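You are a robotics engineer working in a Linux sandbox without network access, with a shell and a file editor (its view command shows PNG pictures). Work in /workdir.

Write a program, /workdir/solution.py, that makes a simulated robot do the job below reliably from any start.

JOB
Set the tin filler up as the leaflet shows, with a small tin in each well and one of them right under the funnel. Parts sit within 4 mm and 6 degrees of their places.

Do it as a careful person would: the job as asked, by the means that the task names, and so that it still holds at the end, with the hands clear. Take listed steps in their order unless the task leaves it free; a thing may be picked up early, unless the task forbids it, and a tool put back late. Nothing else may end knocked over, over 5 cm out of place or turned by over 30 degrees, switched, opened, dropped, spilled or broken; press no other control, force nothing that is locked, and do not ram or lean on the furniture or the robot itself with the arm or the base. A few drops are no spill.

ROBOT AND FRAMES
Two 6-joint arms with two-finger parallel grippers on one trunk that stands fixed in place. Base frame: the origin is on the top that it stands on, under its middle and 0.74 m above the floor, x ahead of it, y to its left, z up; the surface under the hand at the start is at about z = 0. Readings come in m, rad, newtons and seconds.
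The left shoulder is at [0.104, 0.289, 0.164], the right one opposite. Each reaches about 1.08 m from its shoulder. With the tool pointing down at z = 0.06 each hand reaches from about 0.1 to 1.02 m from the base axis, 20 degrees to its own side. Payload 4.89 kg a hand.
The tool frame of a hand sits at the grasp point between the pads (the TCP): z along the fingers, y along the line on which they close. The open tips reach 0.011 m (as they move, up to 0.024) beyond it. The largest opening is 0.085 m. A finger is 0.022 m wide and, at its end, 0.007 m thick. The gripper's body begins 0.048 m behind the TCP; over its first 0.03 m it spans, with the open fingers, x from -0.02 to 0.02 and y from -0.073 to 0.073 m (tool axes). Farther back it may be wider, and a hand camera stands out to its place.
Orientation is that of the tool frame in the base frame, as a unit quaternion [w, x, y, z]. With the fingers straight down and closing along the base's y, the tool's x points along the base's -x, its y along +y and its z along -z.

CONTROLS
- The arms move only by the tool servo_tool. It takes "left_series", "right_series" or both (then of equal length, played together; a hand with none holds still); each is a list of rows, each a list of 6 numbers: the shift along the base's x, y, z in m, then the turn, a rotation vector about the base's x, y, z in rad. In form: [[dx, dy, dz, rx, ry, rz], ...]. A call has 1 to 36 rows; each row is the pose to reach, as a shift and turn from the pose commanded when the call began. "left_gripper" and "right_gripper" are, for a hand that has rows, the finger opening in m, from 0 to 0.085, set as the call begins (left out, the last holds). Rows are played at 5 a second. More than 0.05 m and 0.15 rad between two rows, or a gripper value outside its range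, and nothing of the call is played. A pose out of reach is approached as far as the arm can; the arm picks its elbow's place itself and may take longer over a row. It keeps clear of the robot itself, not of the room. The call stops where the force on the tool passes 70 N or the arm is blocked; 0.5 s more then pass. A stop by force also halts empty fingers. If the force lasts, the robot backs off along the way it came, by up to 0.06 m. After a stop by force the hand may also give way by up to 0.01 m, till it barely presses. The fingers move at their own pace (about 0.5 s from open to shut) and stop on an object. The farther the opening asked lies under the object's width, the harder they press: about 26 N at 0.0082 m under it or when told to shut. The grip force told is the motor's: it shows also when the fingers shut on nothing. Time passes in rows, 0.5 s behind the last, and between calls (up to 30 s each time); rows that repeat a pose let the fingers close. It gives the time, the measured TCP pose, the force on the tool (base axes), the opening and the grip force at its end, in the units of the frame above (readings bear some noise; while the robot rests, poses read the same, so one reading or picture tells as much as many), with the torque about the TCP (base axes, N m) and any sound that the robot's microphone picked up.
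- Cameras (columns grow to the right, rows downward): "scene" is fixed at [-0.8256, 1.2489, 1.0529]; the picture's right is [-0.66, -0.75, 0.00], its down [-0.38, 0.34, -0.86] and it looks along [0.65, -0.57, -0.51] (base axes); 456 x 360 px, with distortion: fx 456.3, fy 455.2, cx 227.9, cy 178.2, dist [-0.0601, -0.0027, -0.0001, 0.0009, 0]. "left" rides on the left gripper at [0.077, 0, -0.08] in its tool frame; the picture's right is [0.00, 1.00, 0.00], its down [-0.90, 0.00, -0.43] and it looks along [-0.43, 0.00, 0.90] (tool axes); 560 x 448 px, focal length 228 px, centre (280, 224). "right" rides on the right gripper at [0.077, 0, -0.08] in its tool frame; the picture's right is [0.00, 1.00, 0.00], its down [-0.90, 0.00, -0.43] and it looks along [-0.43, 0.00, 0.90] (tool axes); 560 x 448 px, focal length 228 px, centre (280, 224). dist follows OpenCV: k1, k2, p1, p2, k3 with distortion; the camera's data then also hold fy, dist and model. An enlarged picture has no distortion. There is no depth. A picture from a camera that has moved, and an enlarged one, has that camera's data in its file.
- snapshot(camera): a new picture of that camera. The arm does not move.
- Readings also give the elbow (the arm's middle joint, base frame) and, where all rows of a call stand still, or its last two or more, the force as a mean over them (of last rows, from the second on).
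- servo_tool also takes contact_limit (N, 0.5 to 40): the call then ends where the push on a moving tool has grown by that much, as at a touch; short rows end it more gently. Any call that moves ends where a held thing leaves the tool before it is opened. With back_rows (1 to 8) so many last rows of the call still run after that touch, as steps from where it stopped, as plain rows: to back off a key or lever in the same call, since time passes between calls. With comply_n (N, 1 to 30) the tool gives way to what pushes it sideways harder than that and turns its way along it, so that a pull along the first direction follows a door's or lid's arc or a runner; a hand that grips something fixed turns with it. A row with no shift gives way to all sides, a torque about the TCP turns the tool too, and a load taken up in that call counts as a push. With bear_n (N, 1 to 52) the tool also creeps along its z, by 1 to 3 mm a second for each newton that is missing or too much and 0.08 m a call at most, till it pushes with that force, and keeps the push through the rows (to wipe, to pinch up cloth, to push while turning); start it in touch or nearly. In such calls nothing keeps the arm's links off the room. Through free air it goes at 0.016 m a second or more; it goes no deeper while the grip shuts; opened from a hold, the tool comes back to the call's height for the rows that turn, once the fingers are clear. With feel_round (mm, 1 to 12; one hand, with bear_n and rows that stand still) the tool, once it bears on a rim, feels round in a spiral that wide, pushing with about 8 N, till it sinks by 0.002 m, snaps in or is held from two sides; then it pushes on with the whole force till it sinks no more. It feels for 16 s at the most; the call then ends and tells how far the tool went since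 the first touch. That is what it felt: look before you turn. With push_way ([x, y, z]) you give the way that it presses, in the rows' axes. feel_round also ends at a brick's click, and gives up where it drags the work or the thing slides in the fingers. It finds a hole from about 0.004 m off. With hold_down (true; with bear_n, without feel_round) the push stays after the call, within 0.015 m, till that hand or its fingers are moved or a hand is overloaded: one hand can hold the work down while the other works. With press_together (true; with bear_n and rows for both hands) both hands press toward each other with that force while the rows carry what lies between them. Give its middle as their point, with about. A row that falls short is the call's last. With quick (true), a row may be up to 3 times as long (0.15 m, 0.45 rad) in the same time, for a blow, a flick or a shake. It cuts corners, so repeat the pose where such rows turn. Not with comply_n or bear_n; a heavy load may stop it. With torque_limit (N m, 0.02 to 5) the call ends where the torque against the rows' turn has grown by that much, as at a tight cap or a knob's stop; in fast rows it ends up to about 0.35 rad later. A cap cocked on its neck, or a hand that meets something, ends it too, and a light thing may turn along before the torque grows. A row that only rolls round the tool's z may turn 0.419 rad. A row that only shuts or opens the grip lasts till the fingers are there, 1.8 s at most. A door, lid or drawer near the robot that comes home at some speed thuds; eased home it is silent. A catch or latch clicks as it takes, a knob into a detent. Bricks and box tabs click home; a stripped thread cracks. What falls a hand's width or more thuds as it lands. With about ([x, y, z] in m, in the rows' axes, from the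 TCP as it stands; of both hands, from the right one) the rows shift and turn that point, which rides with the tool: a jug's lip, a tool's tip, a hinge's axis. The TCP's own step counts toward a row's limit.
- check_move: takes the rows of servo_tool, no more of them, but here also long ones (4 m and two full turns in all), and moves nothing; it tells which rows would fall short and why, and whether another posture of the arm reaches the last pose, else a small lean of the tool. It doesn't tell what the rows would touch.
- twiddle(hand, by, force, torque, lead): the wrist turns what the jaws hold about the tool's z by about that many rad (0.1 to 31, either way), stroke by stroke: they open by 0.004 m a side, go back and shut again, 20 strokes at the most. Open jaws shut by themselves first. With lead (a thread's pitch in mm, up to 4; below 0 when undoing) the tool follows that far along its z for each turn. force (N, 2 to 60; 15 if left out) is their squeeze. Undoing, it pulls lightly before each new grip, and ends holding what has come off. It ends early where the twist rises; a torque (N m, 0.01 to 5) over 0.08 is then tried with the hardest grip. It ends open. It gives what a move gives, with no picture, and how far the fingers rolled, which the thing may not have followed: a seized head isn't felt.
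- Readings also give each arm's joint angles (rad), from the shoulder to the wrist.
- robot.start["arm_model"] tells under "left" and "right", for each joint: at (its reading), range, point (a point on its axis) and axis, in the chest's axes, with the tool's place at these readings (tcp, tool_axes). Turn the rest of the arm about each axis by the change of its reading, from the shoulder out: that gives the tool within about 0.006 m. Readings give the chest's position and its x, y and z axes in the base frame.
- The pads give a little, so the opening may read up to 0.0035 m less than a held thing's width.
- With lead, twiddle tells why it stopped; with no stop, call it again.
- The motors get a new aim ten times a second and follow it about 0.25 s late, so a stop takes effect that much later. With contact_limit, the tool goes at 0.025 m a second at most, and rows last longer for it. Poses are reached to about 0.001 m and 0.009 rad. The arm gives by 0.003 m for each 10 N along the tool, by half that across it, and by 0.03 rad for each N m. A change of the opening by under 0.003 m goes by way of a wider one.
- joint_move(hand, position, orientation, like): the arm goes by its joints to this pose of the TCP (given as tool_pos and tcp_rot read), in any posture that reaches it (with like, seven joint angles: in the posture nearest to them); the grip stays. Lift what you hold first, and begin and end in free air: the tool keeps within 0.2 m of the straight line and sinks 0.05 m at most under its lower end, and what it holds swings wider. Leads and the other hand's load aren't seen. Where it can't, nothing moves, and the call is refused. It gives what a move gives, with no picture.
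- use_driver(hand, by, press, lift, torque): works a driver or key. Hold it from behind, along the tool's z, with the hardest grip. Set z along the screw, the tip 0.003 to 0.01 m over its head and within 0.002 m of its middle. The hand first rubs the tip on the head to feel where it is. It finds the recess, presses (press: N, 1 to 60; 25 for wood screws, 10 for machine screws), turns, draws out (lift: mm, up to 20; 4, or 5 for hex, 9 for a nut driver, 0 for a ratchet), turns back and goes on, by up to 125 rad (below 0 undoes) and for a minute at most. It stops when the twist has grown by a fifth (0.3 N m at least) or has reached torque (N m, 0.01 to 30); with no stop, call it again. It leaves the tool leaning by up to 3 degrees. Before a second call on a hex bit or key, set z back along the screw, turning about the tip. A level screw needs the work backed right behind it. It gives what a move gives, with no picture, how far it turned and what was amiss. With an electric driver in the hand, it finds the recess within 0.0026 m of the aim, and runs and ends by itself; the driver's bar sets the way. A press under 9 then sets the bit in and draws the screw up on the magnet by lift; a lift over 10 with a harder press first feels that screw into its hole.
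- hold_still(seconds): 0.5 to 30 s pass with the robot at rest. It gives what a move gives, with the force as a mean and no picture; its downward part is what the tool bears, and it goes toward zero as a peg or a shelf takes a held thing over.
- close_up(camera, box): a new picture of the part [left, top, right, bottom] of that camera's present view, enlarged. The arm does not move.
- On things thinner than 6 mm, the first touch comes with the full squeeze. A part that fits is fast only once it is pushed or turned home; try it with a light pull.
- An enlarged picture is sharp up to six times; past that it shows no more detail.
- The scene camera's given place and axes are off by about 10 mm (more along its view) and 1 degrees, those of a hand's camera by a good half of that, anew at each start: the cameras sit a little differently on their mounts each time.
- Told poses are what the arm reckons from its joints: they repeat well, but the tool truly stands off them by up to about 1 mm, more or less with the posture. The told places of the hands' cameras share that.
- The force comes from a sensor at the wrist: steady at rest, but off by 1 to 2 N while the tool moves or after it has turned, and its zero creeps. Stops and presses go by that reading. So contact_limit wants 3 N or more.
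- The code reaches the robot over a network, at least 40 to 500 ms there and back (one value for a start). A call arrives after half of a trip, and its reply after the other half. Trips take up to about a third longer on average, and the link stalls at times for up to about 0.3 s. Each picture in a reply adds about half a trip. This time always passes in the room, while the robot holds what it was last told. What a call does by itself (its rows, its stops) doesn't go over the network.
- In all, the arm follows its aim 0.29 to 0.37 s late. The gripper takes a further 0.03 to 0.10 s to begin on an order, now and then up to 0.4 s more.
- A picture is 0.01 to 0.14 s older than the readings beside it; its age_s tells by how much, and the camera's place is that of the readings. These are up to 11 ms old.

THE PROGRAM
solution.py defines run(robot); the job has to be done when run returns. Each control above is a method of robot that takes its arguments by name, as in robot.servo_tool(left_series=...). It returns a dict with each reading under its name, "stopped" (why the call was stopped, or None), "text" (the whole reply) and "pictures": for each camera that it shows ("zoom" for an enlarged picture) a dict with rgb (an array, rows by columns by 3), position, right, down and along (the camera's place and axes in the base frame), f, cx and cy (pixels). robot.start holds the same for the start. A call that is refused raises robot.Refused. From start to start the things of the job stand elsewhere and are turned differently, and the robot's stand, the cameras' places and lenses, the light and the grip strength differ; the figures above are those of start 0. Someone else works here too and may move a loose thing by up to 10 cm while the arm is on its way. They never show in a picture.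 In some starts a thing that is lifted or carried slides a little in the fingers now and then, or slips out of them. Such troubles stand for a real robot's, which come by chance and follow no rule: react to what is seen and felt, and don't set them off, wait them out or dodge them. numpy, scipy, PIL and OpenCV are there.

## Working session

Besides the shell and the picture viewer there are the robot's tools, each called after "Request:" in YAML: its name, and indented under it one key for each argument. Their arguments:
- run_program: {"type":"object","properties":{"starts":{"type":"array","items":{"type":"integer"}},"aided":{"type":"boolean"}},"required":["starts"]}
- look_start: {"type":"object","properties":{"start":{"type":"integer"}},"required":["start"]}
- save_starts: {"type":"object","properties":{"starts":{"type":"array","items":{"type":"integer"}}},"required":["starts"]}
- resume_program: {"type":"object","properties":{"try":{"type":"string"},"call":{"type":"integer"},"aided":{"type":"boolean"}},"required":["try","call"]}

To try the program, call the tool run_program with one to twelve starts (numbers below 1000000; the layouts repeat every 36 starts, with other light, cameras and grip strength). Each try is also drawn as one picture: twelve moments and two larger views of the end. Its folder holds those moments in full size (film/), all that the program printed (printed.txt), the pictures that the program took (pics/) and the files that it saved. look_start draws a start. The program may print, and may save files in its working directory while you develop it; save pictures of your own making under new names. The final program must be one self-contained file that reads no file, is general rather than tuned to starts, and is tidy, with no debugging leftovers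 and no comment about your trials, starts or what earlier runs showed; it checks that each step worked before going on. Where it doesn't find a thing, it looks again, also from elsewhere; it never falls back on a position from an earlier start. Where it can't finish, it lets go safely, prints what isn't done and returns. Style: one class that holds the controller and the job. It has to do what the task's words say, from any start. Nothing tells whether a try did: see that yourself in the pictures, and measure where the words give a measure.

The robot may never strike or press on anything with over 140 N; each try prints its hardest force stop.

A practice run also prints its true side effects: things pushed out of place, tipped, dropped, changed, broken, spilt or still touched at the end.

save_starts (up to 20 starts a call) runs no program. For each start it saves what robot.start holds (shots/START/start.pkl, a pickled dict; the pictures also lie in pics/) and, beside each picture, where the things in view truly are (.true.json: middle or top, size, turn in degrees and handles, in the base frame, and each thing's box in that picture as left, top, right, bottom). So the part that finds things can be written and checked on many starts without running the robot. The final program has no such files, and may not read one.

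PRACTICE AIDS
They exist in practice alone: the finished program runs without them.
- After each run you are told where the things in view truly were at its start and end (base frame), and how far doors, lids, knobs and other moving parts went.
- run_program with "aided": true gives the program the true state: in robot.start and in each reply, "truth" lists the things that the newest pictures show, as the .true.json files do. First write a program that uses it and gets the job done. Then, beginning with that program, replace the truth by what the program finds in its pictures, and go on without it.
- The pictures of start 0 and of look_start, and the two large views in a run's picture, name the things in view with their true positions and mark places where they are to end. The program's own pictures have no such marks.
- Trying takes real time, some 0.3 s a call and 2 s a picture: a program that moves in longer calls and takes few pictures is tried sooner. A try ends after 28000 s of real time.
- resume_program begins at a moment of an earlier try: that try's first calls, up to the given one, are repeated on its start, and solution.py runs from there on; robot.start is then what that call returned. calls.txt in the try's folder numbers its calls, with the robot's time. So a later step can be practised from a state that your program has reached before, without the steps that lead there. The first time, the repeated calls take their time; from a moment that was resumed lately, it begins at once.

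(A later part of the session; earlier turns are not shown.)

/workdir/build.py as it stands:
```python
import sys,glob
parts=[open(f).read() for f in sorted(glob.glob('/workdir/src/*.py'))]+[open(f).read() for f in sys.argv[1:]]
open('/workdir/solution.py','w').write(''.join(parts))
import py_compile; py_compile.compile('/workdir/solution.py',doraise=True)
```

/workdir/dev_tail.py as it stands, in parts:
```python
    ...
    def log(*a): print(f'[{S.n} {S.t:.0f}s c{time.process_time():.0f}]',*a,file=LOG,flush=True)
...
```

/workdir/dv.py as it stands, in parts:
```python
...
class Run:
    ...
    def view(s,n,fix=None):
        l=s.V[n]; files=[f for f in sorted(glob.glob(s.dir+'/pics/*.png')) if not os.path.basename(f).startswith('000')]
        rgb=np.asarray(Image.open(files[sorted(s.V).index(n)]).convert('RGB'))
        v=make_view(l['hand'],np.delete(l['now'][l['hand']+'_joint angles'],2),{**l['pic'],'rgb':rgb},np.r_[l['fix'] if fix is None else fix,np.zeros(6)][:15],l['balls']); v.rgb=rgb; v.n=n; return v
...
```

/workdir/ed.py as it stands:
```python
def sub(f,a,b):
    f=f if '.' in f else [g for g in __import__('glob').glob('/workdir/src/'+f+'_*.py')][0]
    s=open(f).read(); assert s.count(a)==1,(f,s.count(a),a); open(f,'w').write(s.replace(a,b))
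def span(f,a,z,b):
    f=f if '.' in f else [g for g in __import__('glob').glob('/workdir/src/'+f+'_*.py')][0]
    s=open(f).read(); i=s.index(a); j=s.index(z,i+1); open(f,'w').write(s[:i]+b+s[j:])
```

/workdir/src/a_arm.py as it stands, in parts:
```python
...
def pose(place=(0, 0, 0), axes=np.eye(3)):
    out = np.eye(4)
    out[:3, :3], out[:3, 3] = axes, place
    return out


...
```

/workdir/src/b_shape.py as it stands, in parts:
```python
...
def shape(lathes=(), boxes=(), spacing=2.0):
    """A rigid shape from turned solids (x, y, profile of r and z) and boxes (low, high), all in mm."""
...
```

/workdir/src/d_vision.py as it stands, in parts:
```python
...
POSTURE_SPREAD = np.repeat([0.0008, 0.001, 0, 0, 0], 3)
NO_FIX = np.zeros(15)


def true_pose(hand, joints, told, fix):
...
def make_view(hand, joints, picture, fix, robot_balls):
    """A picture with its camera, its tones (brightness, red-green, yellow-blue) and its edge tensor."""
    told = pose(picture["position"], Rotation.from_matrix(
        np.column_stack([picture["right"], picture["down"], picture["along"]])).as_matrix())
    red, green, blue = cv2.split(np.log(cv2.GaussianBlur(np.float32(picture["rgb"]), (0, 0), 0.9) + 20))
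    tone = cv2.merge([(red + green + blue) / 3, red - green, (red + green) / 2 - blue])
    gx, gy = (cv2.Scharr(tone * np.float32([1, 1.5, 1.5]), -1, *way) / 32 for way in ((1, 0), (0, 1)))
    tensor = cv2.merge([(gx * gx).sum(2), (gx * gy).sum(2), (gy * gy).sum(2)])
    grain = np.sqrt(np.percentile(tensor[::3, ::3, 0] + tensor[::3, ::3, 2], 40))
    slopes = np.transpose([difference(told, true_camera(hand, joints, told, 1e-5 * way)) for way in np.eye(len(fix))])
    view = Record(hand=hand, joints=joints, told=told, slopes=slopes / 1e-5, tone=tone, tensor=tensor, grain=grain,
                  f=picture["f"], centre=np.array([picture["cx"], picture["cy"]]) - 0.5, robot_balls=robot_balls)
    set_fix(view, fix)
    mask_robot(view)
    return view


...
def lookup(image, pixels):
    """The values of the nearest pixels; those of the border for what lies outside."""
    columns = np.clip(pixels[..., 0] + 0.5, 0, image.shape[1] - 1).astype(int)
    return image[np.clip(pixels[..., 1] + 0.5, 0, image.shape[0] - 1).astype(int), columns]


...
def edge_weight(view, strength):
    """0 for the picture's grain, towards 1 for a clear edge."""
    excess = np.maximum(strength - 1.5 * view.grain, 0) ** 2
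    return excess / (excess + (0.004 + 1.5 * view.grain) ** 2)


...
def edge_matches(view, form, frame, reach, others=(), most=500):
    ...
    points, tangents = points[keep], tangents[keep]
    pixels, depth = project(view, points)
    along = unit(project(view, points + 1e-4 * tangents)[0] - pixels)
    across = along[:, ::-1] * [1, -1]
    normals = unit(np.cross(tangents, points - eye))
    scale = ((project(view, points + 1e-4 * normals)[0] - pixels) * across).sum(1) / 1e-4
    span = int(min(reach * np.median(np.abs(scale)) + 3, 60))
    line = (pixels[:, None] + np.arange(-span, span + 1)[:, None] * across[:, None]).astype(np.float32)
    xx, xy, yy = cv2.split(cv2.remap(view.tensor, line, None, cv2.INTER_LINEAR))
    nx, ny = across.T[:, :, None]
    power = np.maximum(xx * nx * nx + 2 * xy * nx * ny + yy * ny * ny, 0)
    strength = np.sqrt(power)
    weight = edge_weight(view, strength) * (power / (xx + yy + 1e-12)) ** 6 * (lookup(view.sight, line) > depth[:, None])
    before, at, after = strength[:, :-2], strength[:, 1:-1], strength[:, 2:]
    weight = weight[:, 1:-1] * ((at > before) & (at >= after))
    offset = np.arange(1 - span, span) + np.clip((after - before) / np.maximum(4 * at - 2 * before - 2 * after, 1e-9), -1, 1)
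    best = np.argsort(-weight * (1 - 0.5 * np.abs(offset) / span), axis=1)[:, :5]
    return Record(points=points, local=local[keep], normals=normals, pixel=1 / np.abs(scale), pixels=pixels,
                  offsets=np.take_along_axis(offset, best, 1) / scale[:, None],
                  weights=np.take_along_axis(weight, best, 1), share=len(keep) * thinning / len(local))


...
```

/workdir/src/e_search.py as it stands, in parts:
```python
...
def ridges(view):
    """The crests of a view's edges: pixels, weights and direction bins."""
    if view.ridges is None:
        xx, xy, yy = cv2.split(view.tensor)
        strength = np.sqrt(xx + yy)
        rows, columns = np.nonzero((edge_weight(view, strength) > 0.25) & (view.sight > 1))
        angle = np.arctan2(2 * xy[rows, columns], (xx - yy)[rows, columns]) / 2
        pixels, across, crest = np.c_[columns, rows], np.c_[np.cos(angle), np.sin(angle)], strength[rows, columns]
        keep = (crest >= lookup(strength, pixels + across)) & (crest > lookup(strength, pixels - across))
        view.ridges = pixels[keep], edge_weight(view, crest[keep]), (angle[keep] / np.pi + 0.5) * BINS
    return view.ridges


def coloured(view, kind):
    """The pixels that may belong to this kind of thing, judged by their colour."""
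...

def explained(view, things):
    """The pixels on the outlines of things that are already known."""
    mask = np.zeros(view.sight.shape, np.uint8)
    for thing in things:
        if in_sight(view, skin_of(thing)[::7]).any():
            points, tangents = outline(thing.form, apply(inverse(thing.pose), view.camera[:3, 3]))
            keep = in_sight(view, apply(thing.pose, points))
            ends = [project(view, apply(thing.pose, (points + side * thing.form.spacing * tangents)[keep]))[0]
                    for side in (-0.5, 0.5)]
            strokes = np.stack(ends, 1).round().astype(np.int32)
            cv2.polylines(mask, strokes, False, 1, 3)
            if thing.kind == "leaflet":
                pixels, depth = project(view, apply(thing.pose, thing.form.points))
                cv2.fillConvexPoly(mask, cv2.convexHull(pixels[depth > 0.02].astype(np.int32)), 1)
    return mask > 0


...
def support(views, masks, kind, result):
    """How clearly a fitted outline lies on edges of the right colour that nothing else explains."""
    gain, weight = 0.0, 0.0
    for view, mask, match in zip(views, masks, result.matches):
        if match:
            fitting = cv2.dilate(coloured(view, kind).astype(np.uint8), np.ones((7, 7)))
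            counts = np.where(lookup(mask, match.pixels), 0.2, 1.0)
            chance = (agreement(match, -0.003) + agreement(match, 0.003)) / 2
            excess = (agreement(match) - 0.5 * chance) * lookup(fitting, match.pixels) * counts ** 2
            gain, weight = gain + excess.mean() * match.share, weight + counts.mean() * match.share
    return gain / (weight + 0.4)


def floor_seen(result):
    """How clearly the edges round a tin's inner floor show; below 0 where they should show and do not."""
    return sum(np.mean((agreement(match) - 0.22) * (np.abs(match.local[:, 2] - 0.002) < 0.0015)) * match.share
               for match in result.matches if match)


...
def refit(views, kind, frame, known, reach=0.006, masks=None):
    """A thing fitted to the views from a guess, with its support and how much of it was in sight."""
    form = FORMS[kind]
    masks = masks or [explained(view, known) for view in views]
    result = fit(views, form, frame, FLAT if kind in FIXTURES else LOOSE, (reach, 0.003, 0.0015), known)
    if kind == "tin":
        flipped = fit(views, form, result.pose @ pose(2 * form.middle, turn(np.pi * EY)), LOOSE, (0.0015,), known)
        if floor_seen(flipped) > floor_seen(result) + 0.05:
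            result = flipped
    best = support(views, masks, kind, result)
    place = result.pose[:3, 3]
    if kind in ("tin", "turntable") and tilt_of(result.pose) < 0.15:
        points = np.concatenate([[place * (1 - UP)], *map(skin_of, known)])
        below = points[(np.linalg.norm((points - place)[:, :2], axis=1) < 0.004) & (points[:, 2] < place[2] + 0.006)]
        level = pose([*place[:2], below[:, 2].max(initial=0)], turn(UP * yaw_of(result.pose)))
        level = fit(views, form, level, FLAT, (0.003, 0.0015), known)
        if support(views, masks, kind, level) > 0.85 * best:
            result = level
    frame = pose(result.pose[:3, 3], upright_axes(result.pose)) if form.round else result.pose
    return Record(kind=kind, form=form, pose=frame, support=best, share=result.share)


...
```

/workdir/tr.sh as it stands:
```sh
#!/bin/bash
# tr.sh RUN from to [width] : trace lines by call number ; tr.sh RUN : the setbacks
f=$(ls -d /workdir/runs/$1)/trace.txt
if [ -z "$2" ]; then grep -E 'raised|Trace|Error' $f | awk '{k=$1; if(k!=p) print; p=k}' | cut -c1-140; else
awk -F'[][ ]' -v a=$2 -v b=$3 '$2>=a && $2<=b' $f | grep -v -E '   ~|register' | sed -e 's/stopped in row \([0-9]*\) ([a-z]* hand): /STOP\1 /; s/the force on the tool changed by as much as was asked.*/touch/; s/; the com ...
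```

Request:
run_program:
  starts: [124,108,109,132,118,121,103,106,107,114]
  aided: true

```text
start 124: the simulator could not run this start; take another

start 108: the program ran to its end; ended at 970 s after 390 calls; force stops 0; side effects: none; picture: runs/022_start108/film.png
truly, at the start (base frame, m): filler base middle [0.308, 0.087, 0.018], turned 9.0 degrees; turntable middle [0.415, -0.195, 0.028], turned -65.0 degrees; small tin middle [0.16, -0.166, 0.01], turned 175.0 degrees; small tin middle [0.249, -0.282, 0.015], turned -148.0 degrees; filler post middle [0.258, 0.397, 0.056], turned -91.0 degrees; filler post middle [0.256, 0.337, 0.056], turned -91.0 degrees; funnel bridge middle [0.37, 0.479, 0.023], turned -2.0 degrees; dropping funnel middle [0.342, 0.265, 0.033], turned 110.0 degrees; plunger middle [0.277, 0.271, 0.04], turned -150.0 degrees; filler leaflet middle [0.64, -0.105, 0.133], turned -90.0 degrees; pink sock middle [0.615, 0.308, 0.016], its own corners (two of the hem, then the upper outer ends) [[0.684, 0.298, 0.01], [0.577, 0.288, 0.049], [0.658, 0.307, 0.002], [0.659, 0.252, 0.009]], the middle of its top edge [0.611, 0.352, 0.001], 40% lying open; grey parts tray middle [0.368, 0.409, 0.045], turned -91.0 degrees; pink sock middle [0.547, 0.601, 0.011], its own corners (two of the hem, then the upper outer ends) [[0.469, 0.563, 0.003], [0.573, 0.598, 0.019], [0.566, 0.584, 0.002], [0.55, 0.603, 0.001]], the middle of its top edge [0.549, 0.682, 0.005], 45% lying open; black parts tray middle [0.365, -0.195, 0.006], turned -90.0 degrees; cream muslin middle [0.33, 0.604, 0.017], its own corners [[0.439, 0.57, 0.001], [0.339, 0.588, 0.001], [0.252, 0.687, 0.002], [0.359, 0.556, 0.051]], 24% lying open
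truly, at the end (base frame, m): filler base middle [0.308, 0.087, 0.018], turned 9.0 degrees; turntable middle [0.311, 0.069, 0.037], turned 9.0 degrees; small tin middle [0.358, 0.051, 0.028], turned -66.0 degrees; small tin middle [0.273, 0.038, 0.028], turned -162.0 degrees; small tin middle [0.303, 0.119, 0.028], turned -109.0 degrees; filler post middle [0.407, 0.136, 0.065], turned -138.0 degrees; filler post middle [0.199, 0.102, 0.065], turned -131.0 degrees; funnel bridge middle [0.303, 0.119, 0.104], turned 9.0 degrees; dropping funnel middle [0.303, 0.12, 0.105], turned 53.0 degrees; plunger middle [0.303, 0.119, 0.132], turned -72.0 degrees
Setback: a turntable has been moved
The tin filler is set up.
calls 390 pics 169 t 970 cpu 274

start 109: the program ran to its end; ended at 903 s after 360 calls; force stops 0; side effects: none; picture: runs/022_start109/film.png
truly, at the start (base frame, m): filler base middle [0.355, 0.095, 0.018], turned -90.0 degrees; turntable middle [0.417, -0.219, 0.028], turned -70.0 degrees; small tin middle [0.133, -0.053, 0.01], turned 115.0 degrees; small tin middle [0.276, -0.206, 0.015], turned -95.0 degrees; small tin middle [0.128, -0.251, 0.01], turned 87.0 degrees; filler post middle [0.264, 0.402, 0.056], turned -95.0 degrees; filler post middle [0.259, 0.342, 0.056], turned -95.0 degrees; funnel bridge middle [0.345, 0.483, 0.023], turned -8.0 degrees; dropping funnel middle [0.494, 0.287, 0.058], turned -97.0 degrees; filler leaflet middle [0.64, -0.105, 0.133], turned -90.0 degrees; pink sock middle [0.615, 0.308, 0.016], its own corners (two of the hem, then the upper outer ends) [[0.684, 0.298, 0.01], [0.577, 0.288, 0.049], [0.658, 0.307, 0.002], [0.659, 0.252, 0.009]], the middle of its top edge [0.611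, 0.352, 0.001], 40% lying open; grey parts tray middle [0.375, 0.407, 0.045], turned -95.0 degrees; black parts tray middle [0.368, -0.214, 0.006], turned -95.0 degrees; pink sock middle [0.547, 0.601, 0.011], its own corners (two of the hem, then the upper outer ends) [[0.469, 0.563, 0.003], [0.573, 0.598, 0.019], [0.566, 0.584, 0.002], [0.55, 0.603, 0.001]], the middle of its top edge [0.549, 0.682, 0.005], 45% lying open; cream muslin middle [0.33, 0.604, 0.017], its own corners [[0.439, 0.57, 0.001], [0.339, 0.588, 0.001], [0.252, 0.687, 0.002], [0.359, 0.556, 0.051]], 24% lying open
truly, at the end (base frame, m): filler base middle [0.355, 0.095, 0.018], turned -90.0 degrees; turntable middle [0.337, 0.095, 0.037], turned -90.0 degrees; small tin middle [0.313, 0.052, 0.028], turned 145.0 degrees; small tin middle [0.387, 0.095, 0.028], turned -66.0 degrees; small tin middle [0.313, 0.138, 0.028], turned 132.0 degrees; filler post middle [0.387, -0.01, 0.065], turned 125.0 degrees; filler post middle [0.387, 0.2, 0.065], turned -113.0 degrees; funnel bridge middle [0.386, 0.095, 0.104], turned -90.0 degrees; dropping funnel middle [0.387, 0.095, 0.105], turned -117.0 degrees; plunger middle [0.387, 0.095, 0.132], turned 115.0 degrees
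Setback: a bridge slipped out of the fingers
The tin filler is set up.
calls 360 pics 155 t 903 cpu 277

start 132: the simulator could not run this start; take another

start 118: the program ran to its end; ended at 1095 s after 422 calls; force stops 0; side effects: none; picture: runs/022_start118/film.png
truly, at the start (base frame, m): filler base middle [0.373, 0.051, 0.018], turned -91.0 degrees; turntable middle [0.375, -0.229, 0.028], turned -67.0 degrees; small tin middle [0.236, -0.153, 0.015], turned -92.0 degrees; small tin middle [0.149, -0.176, 0.01], turned 175.0 degrees; filler post middle [0.277, 0.333, 0.056], turned -95.0 degrees; filler post middle [0.272, 0.273, 0.056], turned -95.0 degrees; funnel bridge middle [0.492, 0.402, 0.021], turned -18.0 degrees; dropping funnel middle [0.387, 0.208, 0.034], turned -42.0 degrees; pink sock middle [0.615, 0.258, 0.016], its own corners (two of the hem, then the upper outer ends) [[0.684, 0.248, 0.01], [0.577, 0.238, 0.049], [0.658, 0.257, 0.002], [0.659, 0.202, 0.009]], the middle of its top edge [0.611, 0.302, 0.001], 40% lying open; filler leaflet middle [0.605, -0.27, 0.133], turned -92.0 degrees; grey parts tray middle [0.388, 0.339, 0.045], turned -95.0 degrees; pink sock middle [0.547, 0.551, 0.011], its own corners (two of the hem, then the upper outer ends) [[0.469, 0.513, 0.003], [0.573, 0.548, 0.019], [0.566, 0.534, 0.002], [0.55, 0.553, 0.001]], the middle of its top edge [0.549, 0.632, 0.005], 45% lying open; black parts tray middle [0.326, -0.228, 0.006], turned -92.0 degrees
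truly, at the end (base frame, m): filler base middle [0.373, 0.051, 0.018], turned -91.0 degrees; turntable middle [0.355, 0.052, 0.037], turned -91.0 degrees; small tin middle [0.33, 0.009, 0.028], turned -77.0 degrees; small tin middle [0.405, 0.051, 0.028], turned -142.0 degrees; small tin middle [0.331, 0.096, 0.028], turned -63.0 degrees; filler post middle [0.402, -0.054, 0.065], turned -156.0 degrees; filler post middle [0.408, 0.155, 0.065], turned -111.0 degrees; funnel bridge middle [0.405, 0.05, 0.104], turned -91.0 degrees; dropping funnel middle [0.406, 0.05, 0.105], turned 151.0 degrees; plunger middle [0.405, 0.051, 0.132], turned 122.0 degrees
truly, parts that move: door lever turns from 0 (shut) to 40 (open) degrees: -0 at the start, -0 to -0 on the way, -0 at the end
Setback: a funnel slipped out of the fingers
The tin filler is set up.
calls 422 pics 181 t 1095 cpu 282

start 121: the simulator could not run this start; take another

start 103: the program ran to its end; ended at 816 s after 326 calls; force stops 0; side effects: none; picture: runs/022_start103/film.png
truly, at the start (base frame, m): filler base middle [0.377, 0.058, 0.018], turned -87.0 degrees; turntable middle [0.416, -0.24, 0.028], turned -68.0 degrees; small tin middle [0.274, -0.234, 0.015], turned -93.0 degrees; small tin middle [0.271, -0.306, 0.015], turned -93.0 degrees; filler post middle [0.255, 0.32, 0.056], turned -90.0 degrees; filler post middle [0.255, 0.26, 0.056], turned -90.0 degrees; funnel bridge middle [0.365, 0.405, 0.023], turned 0.0 degrees; dropping funnel middle [0.455, 0.285, 0.06], turned -90.0 degrees; plunger middle [0.182, 0.09, 0.029], turned -161.0 degrees; filler leaflet middle [0.64, -0.155, 0.133], turned -90.0 degrees; pink sock middle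 [0.615, 0.258, 0.016], its own corners (two of the hem, then the upper outer ends) [[0.684, 0.248, 0.01], [0.577, 0.238, 0.049], [0.658, 0.257, 0.002], [0.659, 0.202, 0.009]], the middle of its top edge [0.611, 0.302, 0.001], 40% lying open; grey parts tray middle [0.365, 0.335, 0.045], turned -90.0 degrees; black parts tray middle [0.366, -0.238, 0.006], turned -93.0 degrees; pink sock middle [0.547, 0.551, 0.011], its own corners (two of the hem, then the upper outer ends) [[0.469, 0.513, 0.003], [0.573, 0.548, 0.019], [0.566, 0.534, 0.002], [0.55, 0.553, 0.001]], the middle of its top edge [0.549, 0.632, 0.005], 45% lying open
truly, at the end (base frame, m): filler base middle [0.377, 0.058, 0.018], turned -87.0 degrees; turntable middle [0.359, 0.058, 0.037], turned -87.0 degrees; small tin middle [0.409, 0.061, 0.028], turned 61.0 degrees; small tin middle [0.337, 0.013, 0.028], turned -74.0 degrees; small tin middle [0.332, 0.1, 0.028], turned -60.0 degrees; filler post middle [0.415, -0.044, 0.065], turned -147.0 degrees; filler post middle [0.402, 0.165, 0.065], turned -101.0 degrees; funnel bridge middle [0.408, 0.06, 0.104], turned -87.0 degrees; dropping funnel middle [0.408, 0.06, 0.105], turned -115.0 degrees; plunger middle [0.409, 0.06, 0.132], turned 108.0 degrees
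The tin filler is set up.
calls 326 pics 142 t 816 cpu 240

start 106: the program ran to its end; ended at 1038 s after 387 calls; force stops 0; side effects: none; picture: runs/022_start106/film.png
truly, at the start (base frame, m): filler base middle [0.355, 0.095, 0.018], turned -90.0 degrees; turntable middle [0.415, -0.195, 0.028], turned -65.0 degrees; small tin middle [0.168, -0.138, 0.01], turned -156.0 degrees; small tin middle [0.273, -0.195, 0.015], turned -90.0 degrees; small tin middle [0.152, -0.221, 0.01], turned -2.0 degrees; filler post middle [0.273, 0.391, 0.056], turned -96.0 degrees; filler post middle [0.267, 0.331, 0.056], turned -96.0 degrees; funnel bridge middle [0.392, 0.464, 0.023], turned -6.0 degrees; dropping funnel middle [0.468, 0.335, 0.06], turned -96.0 degrees; filler leaflet middle [0.64, -0.105, 0.133], turned -90.0 degrees; pink sock middle [0.547, 0.601, 0.011], its own corners (two of the hem, then the upper outer ends) [[0.469, 0.563, 0.003], [0.573, 0.598, 0.019], [0.566, 0.584, 0.002], [0.55, 0.603, 0.001]], the middle of its top edge [0.549, 0.682, 0.005], 45% lying open; door lever middle [0.772, 0.811, 0.281], turned to -0.0 degrees (shut 0.0, open 40.0); black parts tray middle [0.365, -0.195, 0.006], turned -90.0 degrees; pink sock middle [0.615, 0.308, 0.016], its own corners (two of the hem, then the upper outer ends) [[0.684, 0.298, 0.01], [0.577, 0.288, 0.049], [0.658, 0.307, 0.002], [0.659, 0.252, 0.009]], the middle of its top edge [0.611, 0.352, 0.001], 40% lying open; grey parts tray middle [0.384, 0.394, 0.045], turned -96.0 degrees; cream muslin middle [0.33, 0.604, 0.017], its own corners [[0.439, 0.57, 0.001], [0.339, 0.588, 0.001], [0.252, 0.687, 0.002], [0.359, 0.556, 0.051]], 24% lying open
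truly, at the end (base frame, m): filler base middle [0.355, 0.095, 0.018], turned -90.0 degrees; turntable middle [0.337, 0.095, 0.037], turned -90.0 degrees; small tin middle [0.312, 0.052, 0.028], turned -126.0 degrees; small tin middle [0.387, 0.096, 0.028], turned -60.0 degrees; small tin middle [0.312, 0.139, 0.028], turned 50.0 degrees; filler post middle [0.387, -0.01, 0.065], turned 122.0 degrees; filler post middle [0.387, 0.2, 0.065], turned -116.0 degrees; funnel bridge middle [0.387, 0.095, 0.104], turned -90.0 degrees; dropping funnel middle [0.387, 0.095, 0.105], turned -124.0 degrees; plunger middle [0.387, 0.094, 0.132], turned 174.0 degrees
truly, parts that move: door lever turns from 0 (shut) to 40 (open) degrees: -0 at the start, -0 to -0 on the way, -0 at the end
Setback: a turntable has been moved
The tin filler is set up.
calls 387 pics 169 t 1038 cpu 353

start 107: the program ran to its end; ended at 960 s after 391 calls; force stops 0; side effects: none; picture: runs/022_start107/film.png
truly, at the start (base frame, m): filler base middle [0.298, -0.005, 0.018], turned -10.0 degrees; turntable middle [0.415, -0.295, 0.028], turned -65.0 degrees; small tin middle [0.273, -0.223, 0.015], turned -90.0 degrees; small tin middle [0.141, -0.216, 0.01], turned 13.0 degrees; small tin middle [0.172, -0.314, 0.01], turned 88.0 degrees; filler post middle [0.28, 0.297, 0.056], turned -90.0 degrees; filler post middle [0.28, 0.237, 0.056], turned -90.0 degrees; funnel bridge middle [0.36, 0.391, 0.023], turned 175.0 degrees; dropping funnel middle [0.48, 0.261, 0.06], turned -90.0 degrees; plunger middle [0.054, 0.153, 0.029], turned -147.0 degrees; filler leaflet middle [0.64, -0.205, 0.133], turned -90.0 degrees; pink sock middle [0.615, 0.209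, 0.016], its own corners (two of the hem, then the upper outer ends) [[0.684, 0.198, 0.01], [0.577, 0.189, 0.049], [0.658, 0.207, 0.002], [0.659, 0.152, 0.009]], the middle of its top edge [0.611, 0.253, 0.001], 40% lying open; grey parts tray middle [0.39, 0.311, 0.045], turned -90.0 degrees; black parts tray middle [0.365, -0.295, 0.006], turned -90.0 degrees; pink sock middle [0.547, 0.502, 0.011], its own corners (two of the hem, then the upper outer ends) [[0.469, 0.464, 0.003], [0.572, 0.498, 0.019], [0.566, 0.484, 0.002], [0.55, 0.504, 0.001]], the middle of its top edge [0.549, 0.582, 0.005], 45% lying open; green face cloth middle [0.33, -0.525, 0.031], its own corners [[0.356, -0.48, 0.003], [0.256, -0.492, 0.003], [0.268, -0.575, 0.003], [0.434, -0.518, 0.005]], 18% lying open
truly, at the end (base frame, m): filler base middle [0.298, -0.005, 0.018], turned -10.0 degrees; turntable middle [0.295, -0.023, 0.037], turned -11.0 degrees; small tin middle [0.333, -0.056, 0.028], turned -71.0 degrees; small tin middle [0.248, -0.041, 0.028], turned 33.0 degrees; small tin middle [0.304, 0.026, 0.028], turned 107.0 degrees; filler post middle [0.407, 0.008, 0.065], turned -131.0 degrees; filler post middle [0.201, 0.046, 0.065], turned -88.0 degrees; funnel bridge middle [0.304, 0.026, 0.104], turned 169.0 degrees; dropping funnel middle [0.304, 0.027, 0.105], turned -126.0 degrees; plunger middle [0.304, 0.027, 0.132], turned 124.0 degrees
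Setback: a turntable has been moved
The tin filler is set up.
calls 391 pics 168 t 960 cpu 257

start 114: the program ran to its end; ended at 1100 s after 397 calls; force stops 0; side effects: none; picture: runs/022_start114/film.png
truly, at the start (base frame, m): filler base middle [0.324, 0.066, 0.018], turned 175.0 degrees; turntable middle [0.365, -0.245, 0.028], turned -65.0 degrees; small tin middle [0.116, -0.067, 0.01], turned -51.0 degrees; small tin middle [0.032, -0.175, 0.01], turned 166.0 degrees; funnel bridge middle [0.319, 0.417, 0.023], turned -2.0 degrees; dropping funnel middle [0.406, 0.295, 0.06], turned -92.0 degrees; plunger middle [0.301, 0.298, 0.065], turned -92.0 degrees; filler leaflet middle [0.59, -0.155, 0.133], turned -90.0 degrees; door lever middle [0.722, 0.761, 0.281], turned to -0.0 degrees (shut 0.0, open 40.0); pink sock middle [0.497, 0.551, 0.011], its own corners (two of the hem, then the upper outer ends) [[0.419, 0.513, 0.003], [0.523, 0.548, 0.019], [0.516, 0.534, 0.002], [0.5, 0.553, 0.001]], the middle of its top edge [0.499, 0.632, 0.005], 45% lying open; pink sock middle [0.565, 0.258, 0.016], its own corners (two of the hem, then the upper outer ends) [[0.634, 0.248, 0.01], [0.527, 0.238, 0.049], [0.608, 0.257, 0.002], [0.609, 0.202, 0.009]], the middle of its top edge [0.561, 0.302, 0.001], 40% lying open; black parts tray middle [0.315, -0.245, 0.006], turned -90.0 degrees; grey parts tray middle [0.317, 0.347, 0.045], turned -92.0 degrees; cream muslin middle [0.28, 0.554, 0.017], its own corners [[0.389, 0.52, 0.001], [0.289, 0.538, 0.001], [0.202, 0.637, 0.002], [0.309, 0.506, 0.051]], 24% lying open
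truly, at the end (base frame, m): filler base middle [0.324, 0.066, 0.018], turned 175.0 degrees; turntable middle [0.326, 0.084, 0.037], turned -64.0 degrees; small tin middle [0.323, 0.034, 0.028], turned -23.0 degrees; small tin middle [0.285, 0.111, 0.028], turned 162.0 degrees; small tin middle [0.371, 0.105, 0.028], turned -59.0 degrees; filler post middle [0.217, 0.042, 0.065], turned -145.0 degrees; filler post middle [0.426, 0.025, 0.065], turned -120.0 degrees; funnel bridge middle [0.321, 0.033, 0.104], turned -5.0 degrees; dropping funnel middle [0.321, 0.034, 0.105], turned -129.0 degrees; plunger middle [0.321, 0.034, 0.132], turned -140.0 degrees
truly, parts that move: door lever turns from 0 (shut) to 40 (open) degrees: -0 at the start, -0 to -0 on the way, -0 at the end
Setback: a tin slipped out of the fingers
The tin filler is set up.
calls 397 pics 167 t 1100 cpu 278
```

```bash
cd /workdir; ls -d runs/022*; for s in 124 132 121; do ls runs/022_start$s 2>/dev/null | head; done; grep -h TEXT runs/022*/trace.txt | sed 's/.*TEXT//; s/[0-9.]\+/N/g' | sort | uniq -c | sort -rn | head; free -m; df -h /workdir | tail -1; du -sh runs
```

```text
runs/022_start103
runs/022_start106
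runs/022_start107
runs/022_start108
runs/022_start109
runs/022_start114
runs/022_start118
runs/022_start121
runs/022_start124
runs/022_start132
o046_refit_base.jpg
pics
printed.txt
solution.py
trace.txt
o046_refit_base.jpg
pics
printed.txt
solution.py
trace.txt
o044_refit_base.jpg
pics
printed.txt
solution.py
trace.txt
      2  right hand out of reach, approached as far as the arm can: row N (row N: the arm would meet the robot's body; short by N m and N rad)
      1  heard: thud
               total        used        free      shared  buff/cache   available
Mem:            3984         388        3309          13         528        3596
Swap:              0           0           0
/dev/vda        252G  6.8G   75G   9% /
5.3G	runs
```

```bash
cd /workdir; for s in 124 132 121; do tail -3 runs/022_start$s/trace.txt | cut -c1-170; cat runs/022_start$s/printed.txt; ls -l --time-style=full-iso runs/022_start$s | awk '{print $7,$9}' | tr '\n' ' '; echo; done; grep -B3 -A4 "TEXT.*out of reach" runs/022*/trace.txt | cut -c1-220 | sed 's/  */ /g'; tail -12 dev_tail.py
```

```text
[60 117s c56] mounts [ 0.8  0.4 -5.2 10.1  7.7 11.  -0.   0.2  0.9  0.2  0.3  0.6  0.8 -0.   0. ] [ -3.5  -1.7   4.8  -1.2 -11.1  -4.7   0.   -0.2  -0.4   0.    0.1  -0.4
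[60 117s c76] search bridge ['0.34@[377.5 372.8  23.2]T1', '0.25@[377.7 372.6  24.7]T2', '0.22@[377.8 372.5  24.7]T3', '0.21@[377.6 372.5  24.4]T2', '0.21@[377.7 372.7  2
[60 117s c76] identify bridge ['0.34 err[ 0.5 -0.2  0.2] T1.3/0 Y0.2/0.0']
  11:30:50.878013097 o046_refit_base.jpg 11:35:05.730919059 pics 11:29:01.727519871 printed.txt 11:29:01.145973438 solution.py 11:36:06.853998907 trace.txt 
[60 117s c75] identify bridge ['0.32 err[ 0.2  0.7 -0. ] T3.3/5 Y-4.2/176.0']
[60 117s c79] search tin ['0.36@[ 143.1 -238.2   10. ]T0', '0.30@[ 274.5 -395.3   15. ]T0', '0.30@[ 247.6 -327.5   15. ]T0', '0.14@[  77.8 -359.8   10. ]T0', '0.09@[ 83.9
[60 117s c79] identify tin ['0.36 err[ 1.1 -0.2  0. ] T0.0/0', '0.30 err[0.5 0.7 0. ] T0.0/0', '0.30 err[ 0.6 -1.5  0. ] T0.0/0']
  11:30:54.630012929 o046_refit_base.jpg 11:35:04.406014267 pics 11:29:01.868673154 printed.txt 11:29:01.309051513 solution.py 11:36:13.649998602 trace.txt 
[53 108s c52]    . l 15 [152.1 152.2  -0. ] {'gripper': 0.085} lag [-0.2 -0.3 -0.   0.6  1.2 -1.6] F [0.2 0.2 0.8] w85.2 g0.0  
[55 112s c52]    . l 10 [131.7 -76.   -0. ] {'gripper': 0.085} lag [ 0.1 -0.   0.5 -2.8  0.7  4.1] F [-0.4  1.2  2. ] w85.2 g0.0  
[56 112s c59] mounts [ -0.9   3.2   6.8  10.2 -11.8  -0.2   0.2  -0.5   1.2  -0.3   1.2   0.4   0.7  -0.9   0.1] [-5.8 -3.9  2.1 -2.7 -5.2  8.9 -0.2  0.5  0.1  0.3 -0.7 -
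  11:30:56.906012826 o044_refit_base.jpg 11:35:16.301361720 pics 11:29:01.561025042 printed.txt 11:29:01.012382057 solution.py 11:35:26.758000708 trace.txt 
runs/022_start114/trace.txt-[157 456s c201] . r 15 [ 0.3 -0. -70. ] {'t_limit': 7, 'gripper': 0.064} lag [-0.3 -0.5 -0.5 0.2 0.5 0.6] F [-0.2 -0.2 0.2] w63.9 g0.0 
runs/022_start114/trace.txt-[158 456s c201] fit tin [158] sup 0.50 share 1.00 moved [-0. 0. 0.] err[ 0.2 -0.1 0. ] T0.0/0
runs/022_start114/trace.txt-[159 460s c201] . r 9 [ -0.1 -0.1 -40.1] {'t_limit': 7, 'gripper': 0.064} lag [-0.1 0.5 -2.6 0.7 -0.5 -0.6] F [-0.3 0.5 -0.4] w63.9 g0.2 
runs/022_start114/trace.txt:[159 460s c201] TEXT right hand out of reach, approached as far as the arm can: row 9 (row 9: the arm would meet the robot's body; short by 0.003 m and 0.0 rad)
runs/022_start114/trace.txt-[160 460s c201] fit tin [160] sup 0.48 share 1.00 moved [-0.1 0.3 0. ] err[0.1 0.2 0. ] T0.0/0
runs/022_start114/trace.txt-[161 462s c201] . r 1 [-0.3 0.3 -3.1] {'t_limit': 7, 'gripper': 0.064} lag [-0.3 0.3 -3.1 2.7 -1.9 -2.3] F [ 0.1 -0.1 0.1] w63.9 g0.1 
runs/022_start114/trace.txt:[161 462s c201] TEXT right hand out of reach, approached as far as the arm can: row 1 (row 1: the arm would meet the robot's body; short by 0.003 m and 0.0 rad)
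runs/022_start114/trace.txt-[162 465s c201] . r 3 [0. 0. 0.] {'gripper': 0.043} lag [0. 0. 0. 0. 0. 8.4] F [-0.1 -0.1 0.4] w51.7 g21.0 
runs/022_start114/trace.txt-[162 465s c201] carry
runs/022_start114/trace.txt-[163 470s c201] . r 19 [ 0. 0. 90.] {'t_limit': 18} lag [ 0. 0. -0.1 -0. -0. -6.3] F [ 0.1 0. -0.6] w51.7 g21.7 
runs/022_start114/trace.txt-[164 475s c201] . l 15 [-130.7 312.8 365.3] {'gripper': 0.085} lag [ 0.2 0.2 -0.3 5.7 4.1 -5.5] F [1.9 0.2 1.6] w85.2 g0.0 
                if name=='refit': kind,known,sup=a[1],a[3],r.support
                else:
                    kind=[k for k in FORMS if FORMS[k] is a[1]][0]; known=list(a[5]) if len(a)>5 else []; sup=support(a[0],[explained(v,known) for v in a[0]],kind,r)
                log(name if name=='refit' or a[3].size else '   ~',kind,[v.n for v in a[0]][:4],f'sup {sup:.2f} share {r.share:.2f}','moved',(apply(r.pose,FORMS[kind].middle)-apply(a[2],FORMS[kind].middle))*1000,terr(kind,r.pose))
                if name=='refit' or a[3].size: overlay(name+'_'+kind,a[0],FORMS[kind],r.pose,known)
            return r
        G[name]=f
    for n in ('search','refit','fit'): quiet(n)
    try: x.work()
    except Exception: log(traceback.format_exc()); print(traceback.format_exc()[-600:])
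    finally: pickle.dump(dict(views=S.views,events=S.events),open('log.pkl','wb'))
    print('calls',S.n,'pics',len(S.views),'t',round(S.t),'cpu',round(time.process_time()))
```

```bash
cd /workdir; dmesg 2>/dev/null | grep -i -E 'killed process|out of memory' | tail -4 | cut -c1-200; cat t28.py; grep -n 'tone\|coloured\|\.sight' src/*.py | cut -c1-150
```

```text
# take_stock on saved surveys
from dv import *
np.set_printoptions(precision=1)
for name in sys.argv[1:]:
    R=Run(name); ns=sorted(R.V); n1=next(n for n in ns if R.V[n]['things']); V=[R.view(n,NO_FIX) for n in ns if n<n1]
    x=TinFiller(Fake(R.V[ns[0]]['now'])); x.survey=lambda:([v for v in V if v.f<240],[v for v in V if v.f>=240]); x.look_around=lambda *a:[]
    truth=[t for n in ns if n<n1 for t in R.V[n]['truth']]; t0=time.time(); x.take_stock()
    print(name,round(time.time()-t0),len(x.things),*['%s %.2f/%.1f'%(t.kind[:4],t.support,np.linalg.norm(evec(t,truth)[:2])) for t in x.things],flush=True)
src/d_vision.py:28:    """A picture with its camera, its tones (brightness, red-green, yellow-blue) and its edge tensor."""
src/d_vision.py:32:    tone = cv2.merge([(red + green + blue) / 3, red - green, (red + green) / 2 - blue])
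src/d_vision.py:33:    gx, gy = (cv2.Scharr(tone * np.float32([1, 1.5, 1.5]), -1, *way) / 32 for way in ((1, 0), (0, 1)))
src/d_vision.py:37:    view = Record(hand=hand, joints=joints, told=told, slopes=slopes / 1e-5, tone=tone, tensor=tensor, grain=grain,
src/d_vision.py:46:    view.sight, view.ridges = np.full(view.tone.shape[:2], 9, np.float32), None
src/d_vision.py:55:            cv2.fillConvexPoly(view.sight, rim.round().astype(np.int32), max(centre[2] - radius, 0))
src/d_vision.py:56:    view.sight[:3] = view.sight[-3:] = view.sight[:, :3] = view.sight[:, -3:] = 0
src/d_vision.py:74:    return lookup(view.sight, pixels) > depth
src/d_vision.py:120:    weight = edge_weight(view, strength) * (power / (xx + yy + 1e-12)) ** 6 * (lookup(view.sight, line) > depth[:, None])
src/e_search.py:35:        rows, columns = np.nonzero((edge_weight(view, strength) > 0.25) & (view.sight > 1))
src/e_search.py:43:def coloured(view, kind):
src/e_search.py:45:    redness, yellowness = view.tone[..., 1], view.tone[..., 2]
src/e_search.py:55:    mask = np.zeros(view.sight.shape, np.uint8)
src/e_search.py:73:    height, width = (np.array(view.sight.shape) + 1) // 2
src/e_search.py:82:    return (layers * 100 * (view.sight[::2, ::2] > 1)).astype(np.int8)
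src/e_search.py:111:        allowed = (cv2.dilate(coloured(view, kind).astype(np.uint8), np.ones((7, 7))) > 0) & ~mask
src/e_search.py:147:            fitting = cv2.dilate(coloured(view, kind).astype(np.uint8), np.ones((7, 7)))
```

```bash
cd /workdir; echo "import resource; print('peak MB',resource.getrusage(0).ru_maxrss//1024)" >> t28.py; python3 t28.py 022_start114; cat > e1.py <<'E'
from ed import *
span('d','''    """A picture with its camera, its tones''','''    tensor = cv2.merge''','''    """A picture with its camera, its edge tensor and masks of the pixels near something red, green or grey."""
    told = pose(picture["position"], Rotation.from_matrix(
        np.column_stack([picture["right"], picture["down"], picture["along"]])).as_matrix())
    red, green, blue = cv2.split(np.log(cv2.GaussianBlur(np.float32(picture["rgb"]), (0, 0), 0.9) + 20))
    redness, yellowness = red - green, (red + green) / 2 - blue
    hues = {"red": redness > 0.55, "green": redness < -0.1, "grey": (np.abs(redness) < 0.4) & (yellowness < 0.8)}
    hues = {name: cv2.dilate(np.uint8(mask), np.ones((7, 7))) > 0 for name, mask in hues.items()}
    tones = cv2.merge([(red + green + blue) / 3, 1.5 * redness, 1.5 * yellowness])
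    gx, gy = (cv2.Scharr(tones, -1, *way) / 32 for way in ((1, 0), (0, 1)))
''')
sub('d','tone=tone,','hues=hues,')
sub('d','''    view.sight, view.ridges = np.full(view.tone.shape[:2], 9, np.float32), None''','''    sight = np.full(view.tensor.shape[:2], 9, np.float32)''')
sub('d','cv2.fillConvexPoly(view.sight,','cv2.fillConvexPoly(sight,')
sub('d','''    view.sight[:3] = view.sight[-3:] = view.sight[:, :3] = view.sight[:, -3:] = 0
''','''    sight[:3] = sight[-3:] = sight[:, :3] = sight[:, -3:] = 0
    view.sight, view.ridges = np.float16(sight), None
''')
span('e','''    redness, yellowness = view.tone''','''

def explained''','''    return view.hues[{"bridge": "red", "turntable": "green"}.get(kind, "grey")]
''')
sub('e','''        allowed = (cv2.dilate(coloured(view, kind).astype(np.uint8), np.ones((7, 7))) > 0) & ~mask
''','''        allowed = coloured(view, kind) & ~mask
''')
sub('e','''            fitting = cv2.dilate(coloured(view, kind).astype(np.uint8), np.ones((7, 7)))
''','')
sub('e','lookup(fitting, match.pixels)','lookup(coloured(view, kind), match.pixels)')
E
python3 e1.py; sed -n 26,46p src/d_vision.py; sed -n 42,49p src/e_search.py; python3 t28.py 022_start114
```

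```text
022_start114 98 13 base 0.59/0.4 leaf 0.51/26.5 grey 0.32/0.5 blac 0.34/0.5 turn 0.42/0.2 brid 0.35/0.5 tin 0.44/0.6 tin 0.42/0.2 tin 0.39/1.5 funn 0.37/0.3 plun 0.35/0.2 post 0.37/0.6 post 0.28/0.7
peak MB 408

def make_view(hand, joints, picture, fix, robot_balls):
    """A picture with its camera, its edge tensor and masks of the pixels near something red, green or grey."""
    told = pose(picture["position"], Rotation.from_matrix(
        np.column_stack([picture["right"], picture["down"], picture["along"]])).as_matrix())
    red, green, blue = cv2.split(np.log(cv2.GaussianBlur(np.float32(picture["rgb"]), (0, 0), 0.9) + 20))
    redness, yellowness = red - green, (red + green) / 2 - blue
    hues = {"red": redness > 0.55, "green": redness < -0.1, "grey": (np.abs(redness) < 0.4) & (yellowness < 0.8)}
    hues = {name: cv2.dilate(np.uint8(mask), np.ones((7, 7))) > 0 for name, mask in hues.items()}
    tones = cv2.merge([(red + green + blue) / 3, 1.5 * redness, 1.5 * yellowness])
    gx, gy = (cv2.Scharr(tones, -1, *way) / 32 for way in ((1, 0), (0, 1)))
    tensor = cv2.merge([(gx * gx).sum(2), (gx * gy).sum(2), (gy * gy).sum(2)])
    grain = np.sqrt(np.percentile(tensor[::3, ::3, 0] + tensor[::3, ::3, 2], 40))
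    slopes = np.transpose([difference(told, true_camera(hand, joints, told, 1e-5 * way)) for way in np.eye(len(fix))])
    view = Record(hand=hand, joints=joints, told=told, slopes=slopes / 1e-5, hues=hues, tensor=tensor, grain=grain,
                  f=picture["f"], centre=np.array([picture["cx"], picture["cy"]]) - 0.5, robot_balls=robot_balls)
    set_fix(view, fix)
    mask_robot(view)
    return view



def coloured(view, kind):
    """The pixels that may belong to this kind of thing, judged by their colour."""
    return view.hues[{"bridge": "red", "turntable": "green"}.get(kind, "grey")]


def explained(view, things):
    """The pixels on the outlines of things that are already known."""
022_start114 86 13 base 0.59/0.4 leaf 0.51/26.5 grey 0.32/0.5 blac 0.34/0.5 turn 0.42/0.2 brid 0.35/0.5 tin 0.44/0.6 tin 0.42/0.2 tin 0.39/1.5 funn 0.37/0.3 plun 0.35/0.2 post 0.37/0.6 post 0.28/0.7
peak MB 330
```

```bash
cd /workdir; cat > e1.py <<'E'
from ed import *
sub('d','''    grain = np.sqrt(np.percentile(tensor[::3, ::3, 0] + tensor[::3, ::3, 2], 40))
''','''    strength = np.sqrt(tensor[..., :1] + tensor[..., 2:] + 1e-12)
    tensor, grain = np.int16(tensor / strength / EDGE_UNIT), np.percentile(strength[::3, ::3], 40)
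''')
sub('d','''NO_FIX = np.zeros(15)
''','''NO_FIX = np.zeros(15)
EDGE_UNIT = np.float32(5e-5)  # edge tensors are kept as integers, with the edge's strength as their trace
''')
span('d','''    xx, xy, yy = cv2.split(cv2.remap''','''    before, at, after''','''    xx, xy, yy = cv2.split(cv2.remap(view.tensor, line, None, cv2.INTER_LINEAR) * EDGE_UNIT)
    nx, ny = across.T[:, :, None]
    aligned = np.clip((xx * nx * nx + 2 * xy * nx * ny + yy * ny * ny) / (xx + yy + EDGE_UNIT), 0, 1)
    strength = (xx + yy) * np.sqrt(aligned)
    weight = edge_weight(view, strength) * aligned ** 6 * (lookup(view.sight, line) > depth[:, None])
''')
sub('e','''        xx, xy, yy = cv2.split(view.tensor)
        strength = np.sqrt(xx + yy)
''','''        xx, xy, yy = cv2.split(view.tensor * EDGE_UNIT)
        strength = xx + yy
''')
E
python3 e1.py; python3 t28.py 022_start114 & python3 t28.py 022_start107; wait; grep -E 'identify' runs/022_start107/trace.txt | cut -c1-150 | tail -5;  ./tr.sh 022_start114; ./tr.sh 022_start114 163 168 150
```

```text
022_start107 98 13 base 0.43/0.7 leaf 0.43/27.7 grey 0.25/0.8 blac 0.21/2.8 turn 0.26/0.7 brid 0.33/0.4 tin 0.38/1.1 tin 0.30/0.7 tin 0.29/0.4 funn 0.30/0.1 plun 0.29/0.7 post 0.23/0.9 post 0.21/0.6
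peak MB 283
022_start114 107 13 base 0.59/0.4 leaf 0.51/26.5 grey 0.32/0.5 blac 0.34/0.5 turn 0.42/0.3 brid 0.35/0.5 tin 0.43/0.6 tin 0.41/0.2 tin 0.32/1.5 funn 0.37/0.4 plun 0.35/0.2 post 0.37/0.7 post 0.28/0.8
peak MB 286
[60 124s c99] identify bridge ['0.33 err[0.6 0.3 0.2] T1.4/0 Y-5.3/175.0']
[60 124s c102] identify tin ['0.38 err[0.8 0.8 0. ] T0.0/0', '0.30 err[ 0.2 -0.7  0. ] T0.0/0', '0.29 err[-0.2  0.  -0. ] T174.9/0']
[60 124s c118] identify funnel ['0.29 err[ 0.3  0.2 -0.1] T0.2/0']
[60 124s c141] identify plunger ['0.29 err[0.6 0.5 0.3] T90.0/90']
[60 124s c143] identify post ['0.24 err[-0.2  1.  -0.3] T0.4/0', '0.21 err[ 0.2  0.8 -0.4] T0.1/0']
[102 286s c169] lose raised Setback('a tin slipped out of the fingers')
[163 470s] . r 19 [0. 0. 90.] {L18} lag [0. 0. -0.1 -0. -0. -6.3] F [0.1 0. -0.6] w51.7 g21.7 
[164 475s] . l 15 [-130.7 312.8 365.3] {G0.085} lag [0.2 0.2 -0.3 5.7 4.1 -5.5] F [1.9 0.2 1.6] w85.2 g0.0 
[165 480s] . r 15 [252.2 287. 12.8] {} lag [0.1 -0. 0.4 -1.9 1.9 4. ] F [0.1 -0.3 -0.7] w51.7 g21.5 
[166 485s] . l 20 [383.5 -25.9 -322.3] {G0.085} lag [-0.3 -0.3 -0.4 -0.3 -1.1 -2. ] F [-0.4 0.7 0.5] w85.2 g0.1 
[168 485s] fit tin [167, 168] sup 0.38 share 1.42 moved [0.2 -0.7 0.4] err[0.3 -0.6 0.8] T0.3/0
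```

```bash
cd /workdir; cat > e1.py <<'E'
from ed import *
sub('e','floor_seen(result) + 0.05:','floor_seen(result) + 0.025 * max(result.share, 2):')
E
python3 e1.py; grep -h -E 'identify tin|refit tin' runs/02[12]*/trace.txt | grep -E 'T1[0-9][0-9]\.' | cut -c1-170; sed -i "s/'%s %.2f\/%.1f'%(t.kind\[:4\],/'%s %.2f\/%.1f'%(t.kind[:4]+'!'*int(tilt_of(t.pose)>2.8),/" t28.py;  python3 t28.py 022_start114 & python3 t28.py 022_start107; wait; python3 build.py dev_tail.py
```

```text
[60 124s c102] identify tin ['0.38 err[0.8 0.8 0. ] T0.0/0', '0.30 err[ 0.2 -0.7  0. ] T0.0/0', '0.29 err[-0.2  0.  -0. ] T174.9/0']
[56 122s c111] identify tin ['0.43 err[ 0.5 -0.4  0. ] T0.0/0', '0.42 err[ 0.2 -0.1  0. ] T0.0/0', '0.39 err[-0.2 -1.5  0.6] T172.2/0']
022_start107 103 13 base 0.43/0.7 leaf 0.43/27.7 grey 0.25/0.8 blac 0.21/2.8 turn 0.26/0.7 brid 0.33/0.4 tin 0.38/1.1 tin 0.30/0.7 tin 0.27/0.3 funn 0.30/0.1 plun 0.29/0.7 post 0.23/0.9 post 0.21/0.6
peak MB 283
022_start114 108 13 base 0.59/0.4 leaf 0.51/26.5 grey 0.32/0.5 blac 0.34/0.5 turn 0.42/0.3 brid 0.35/0.5 tin 0.43/0.6 tin 0.41/0.2 tin 0.32/1.5 funn 0.37/0.4 plun 0.35/0.2 post 0.37/0.7 post 0.28/0.8
peak MB 288
```

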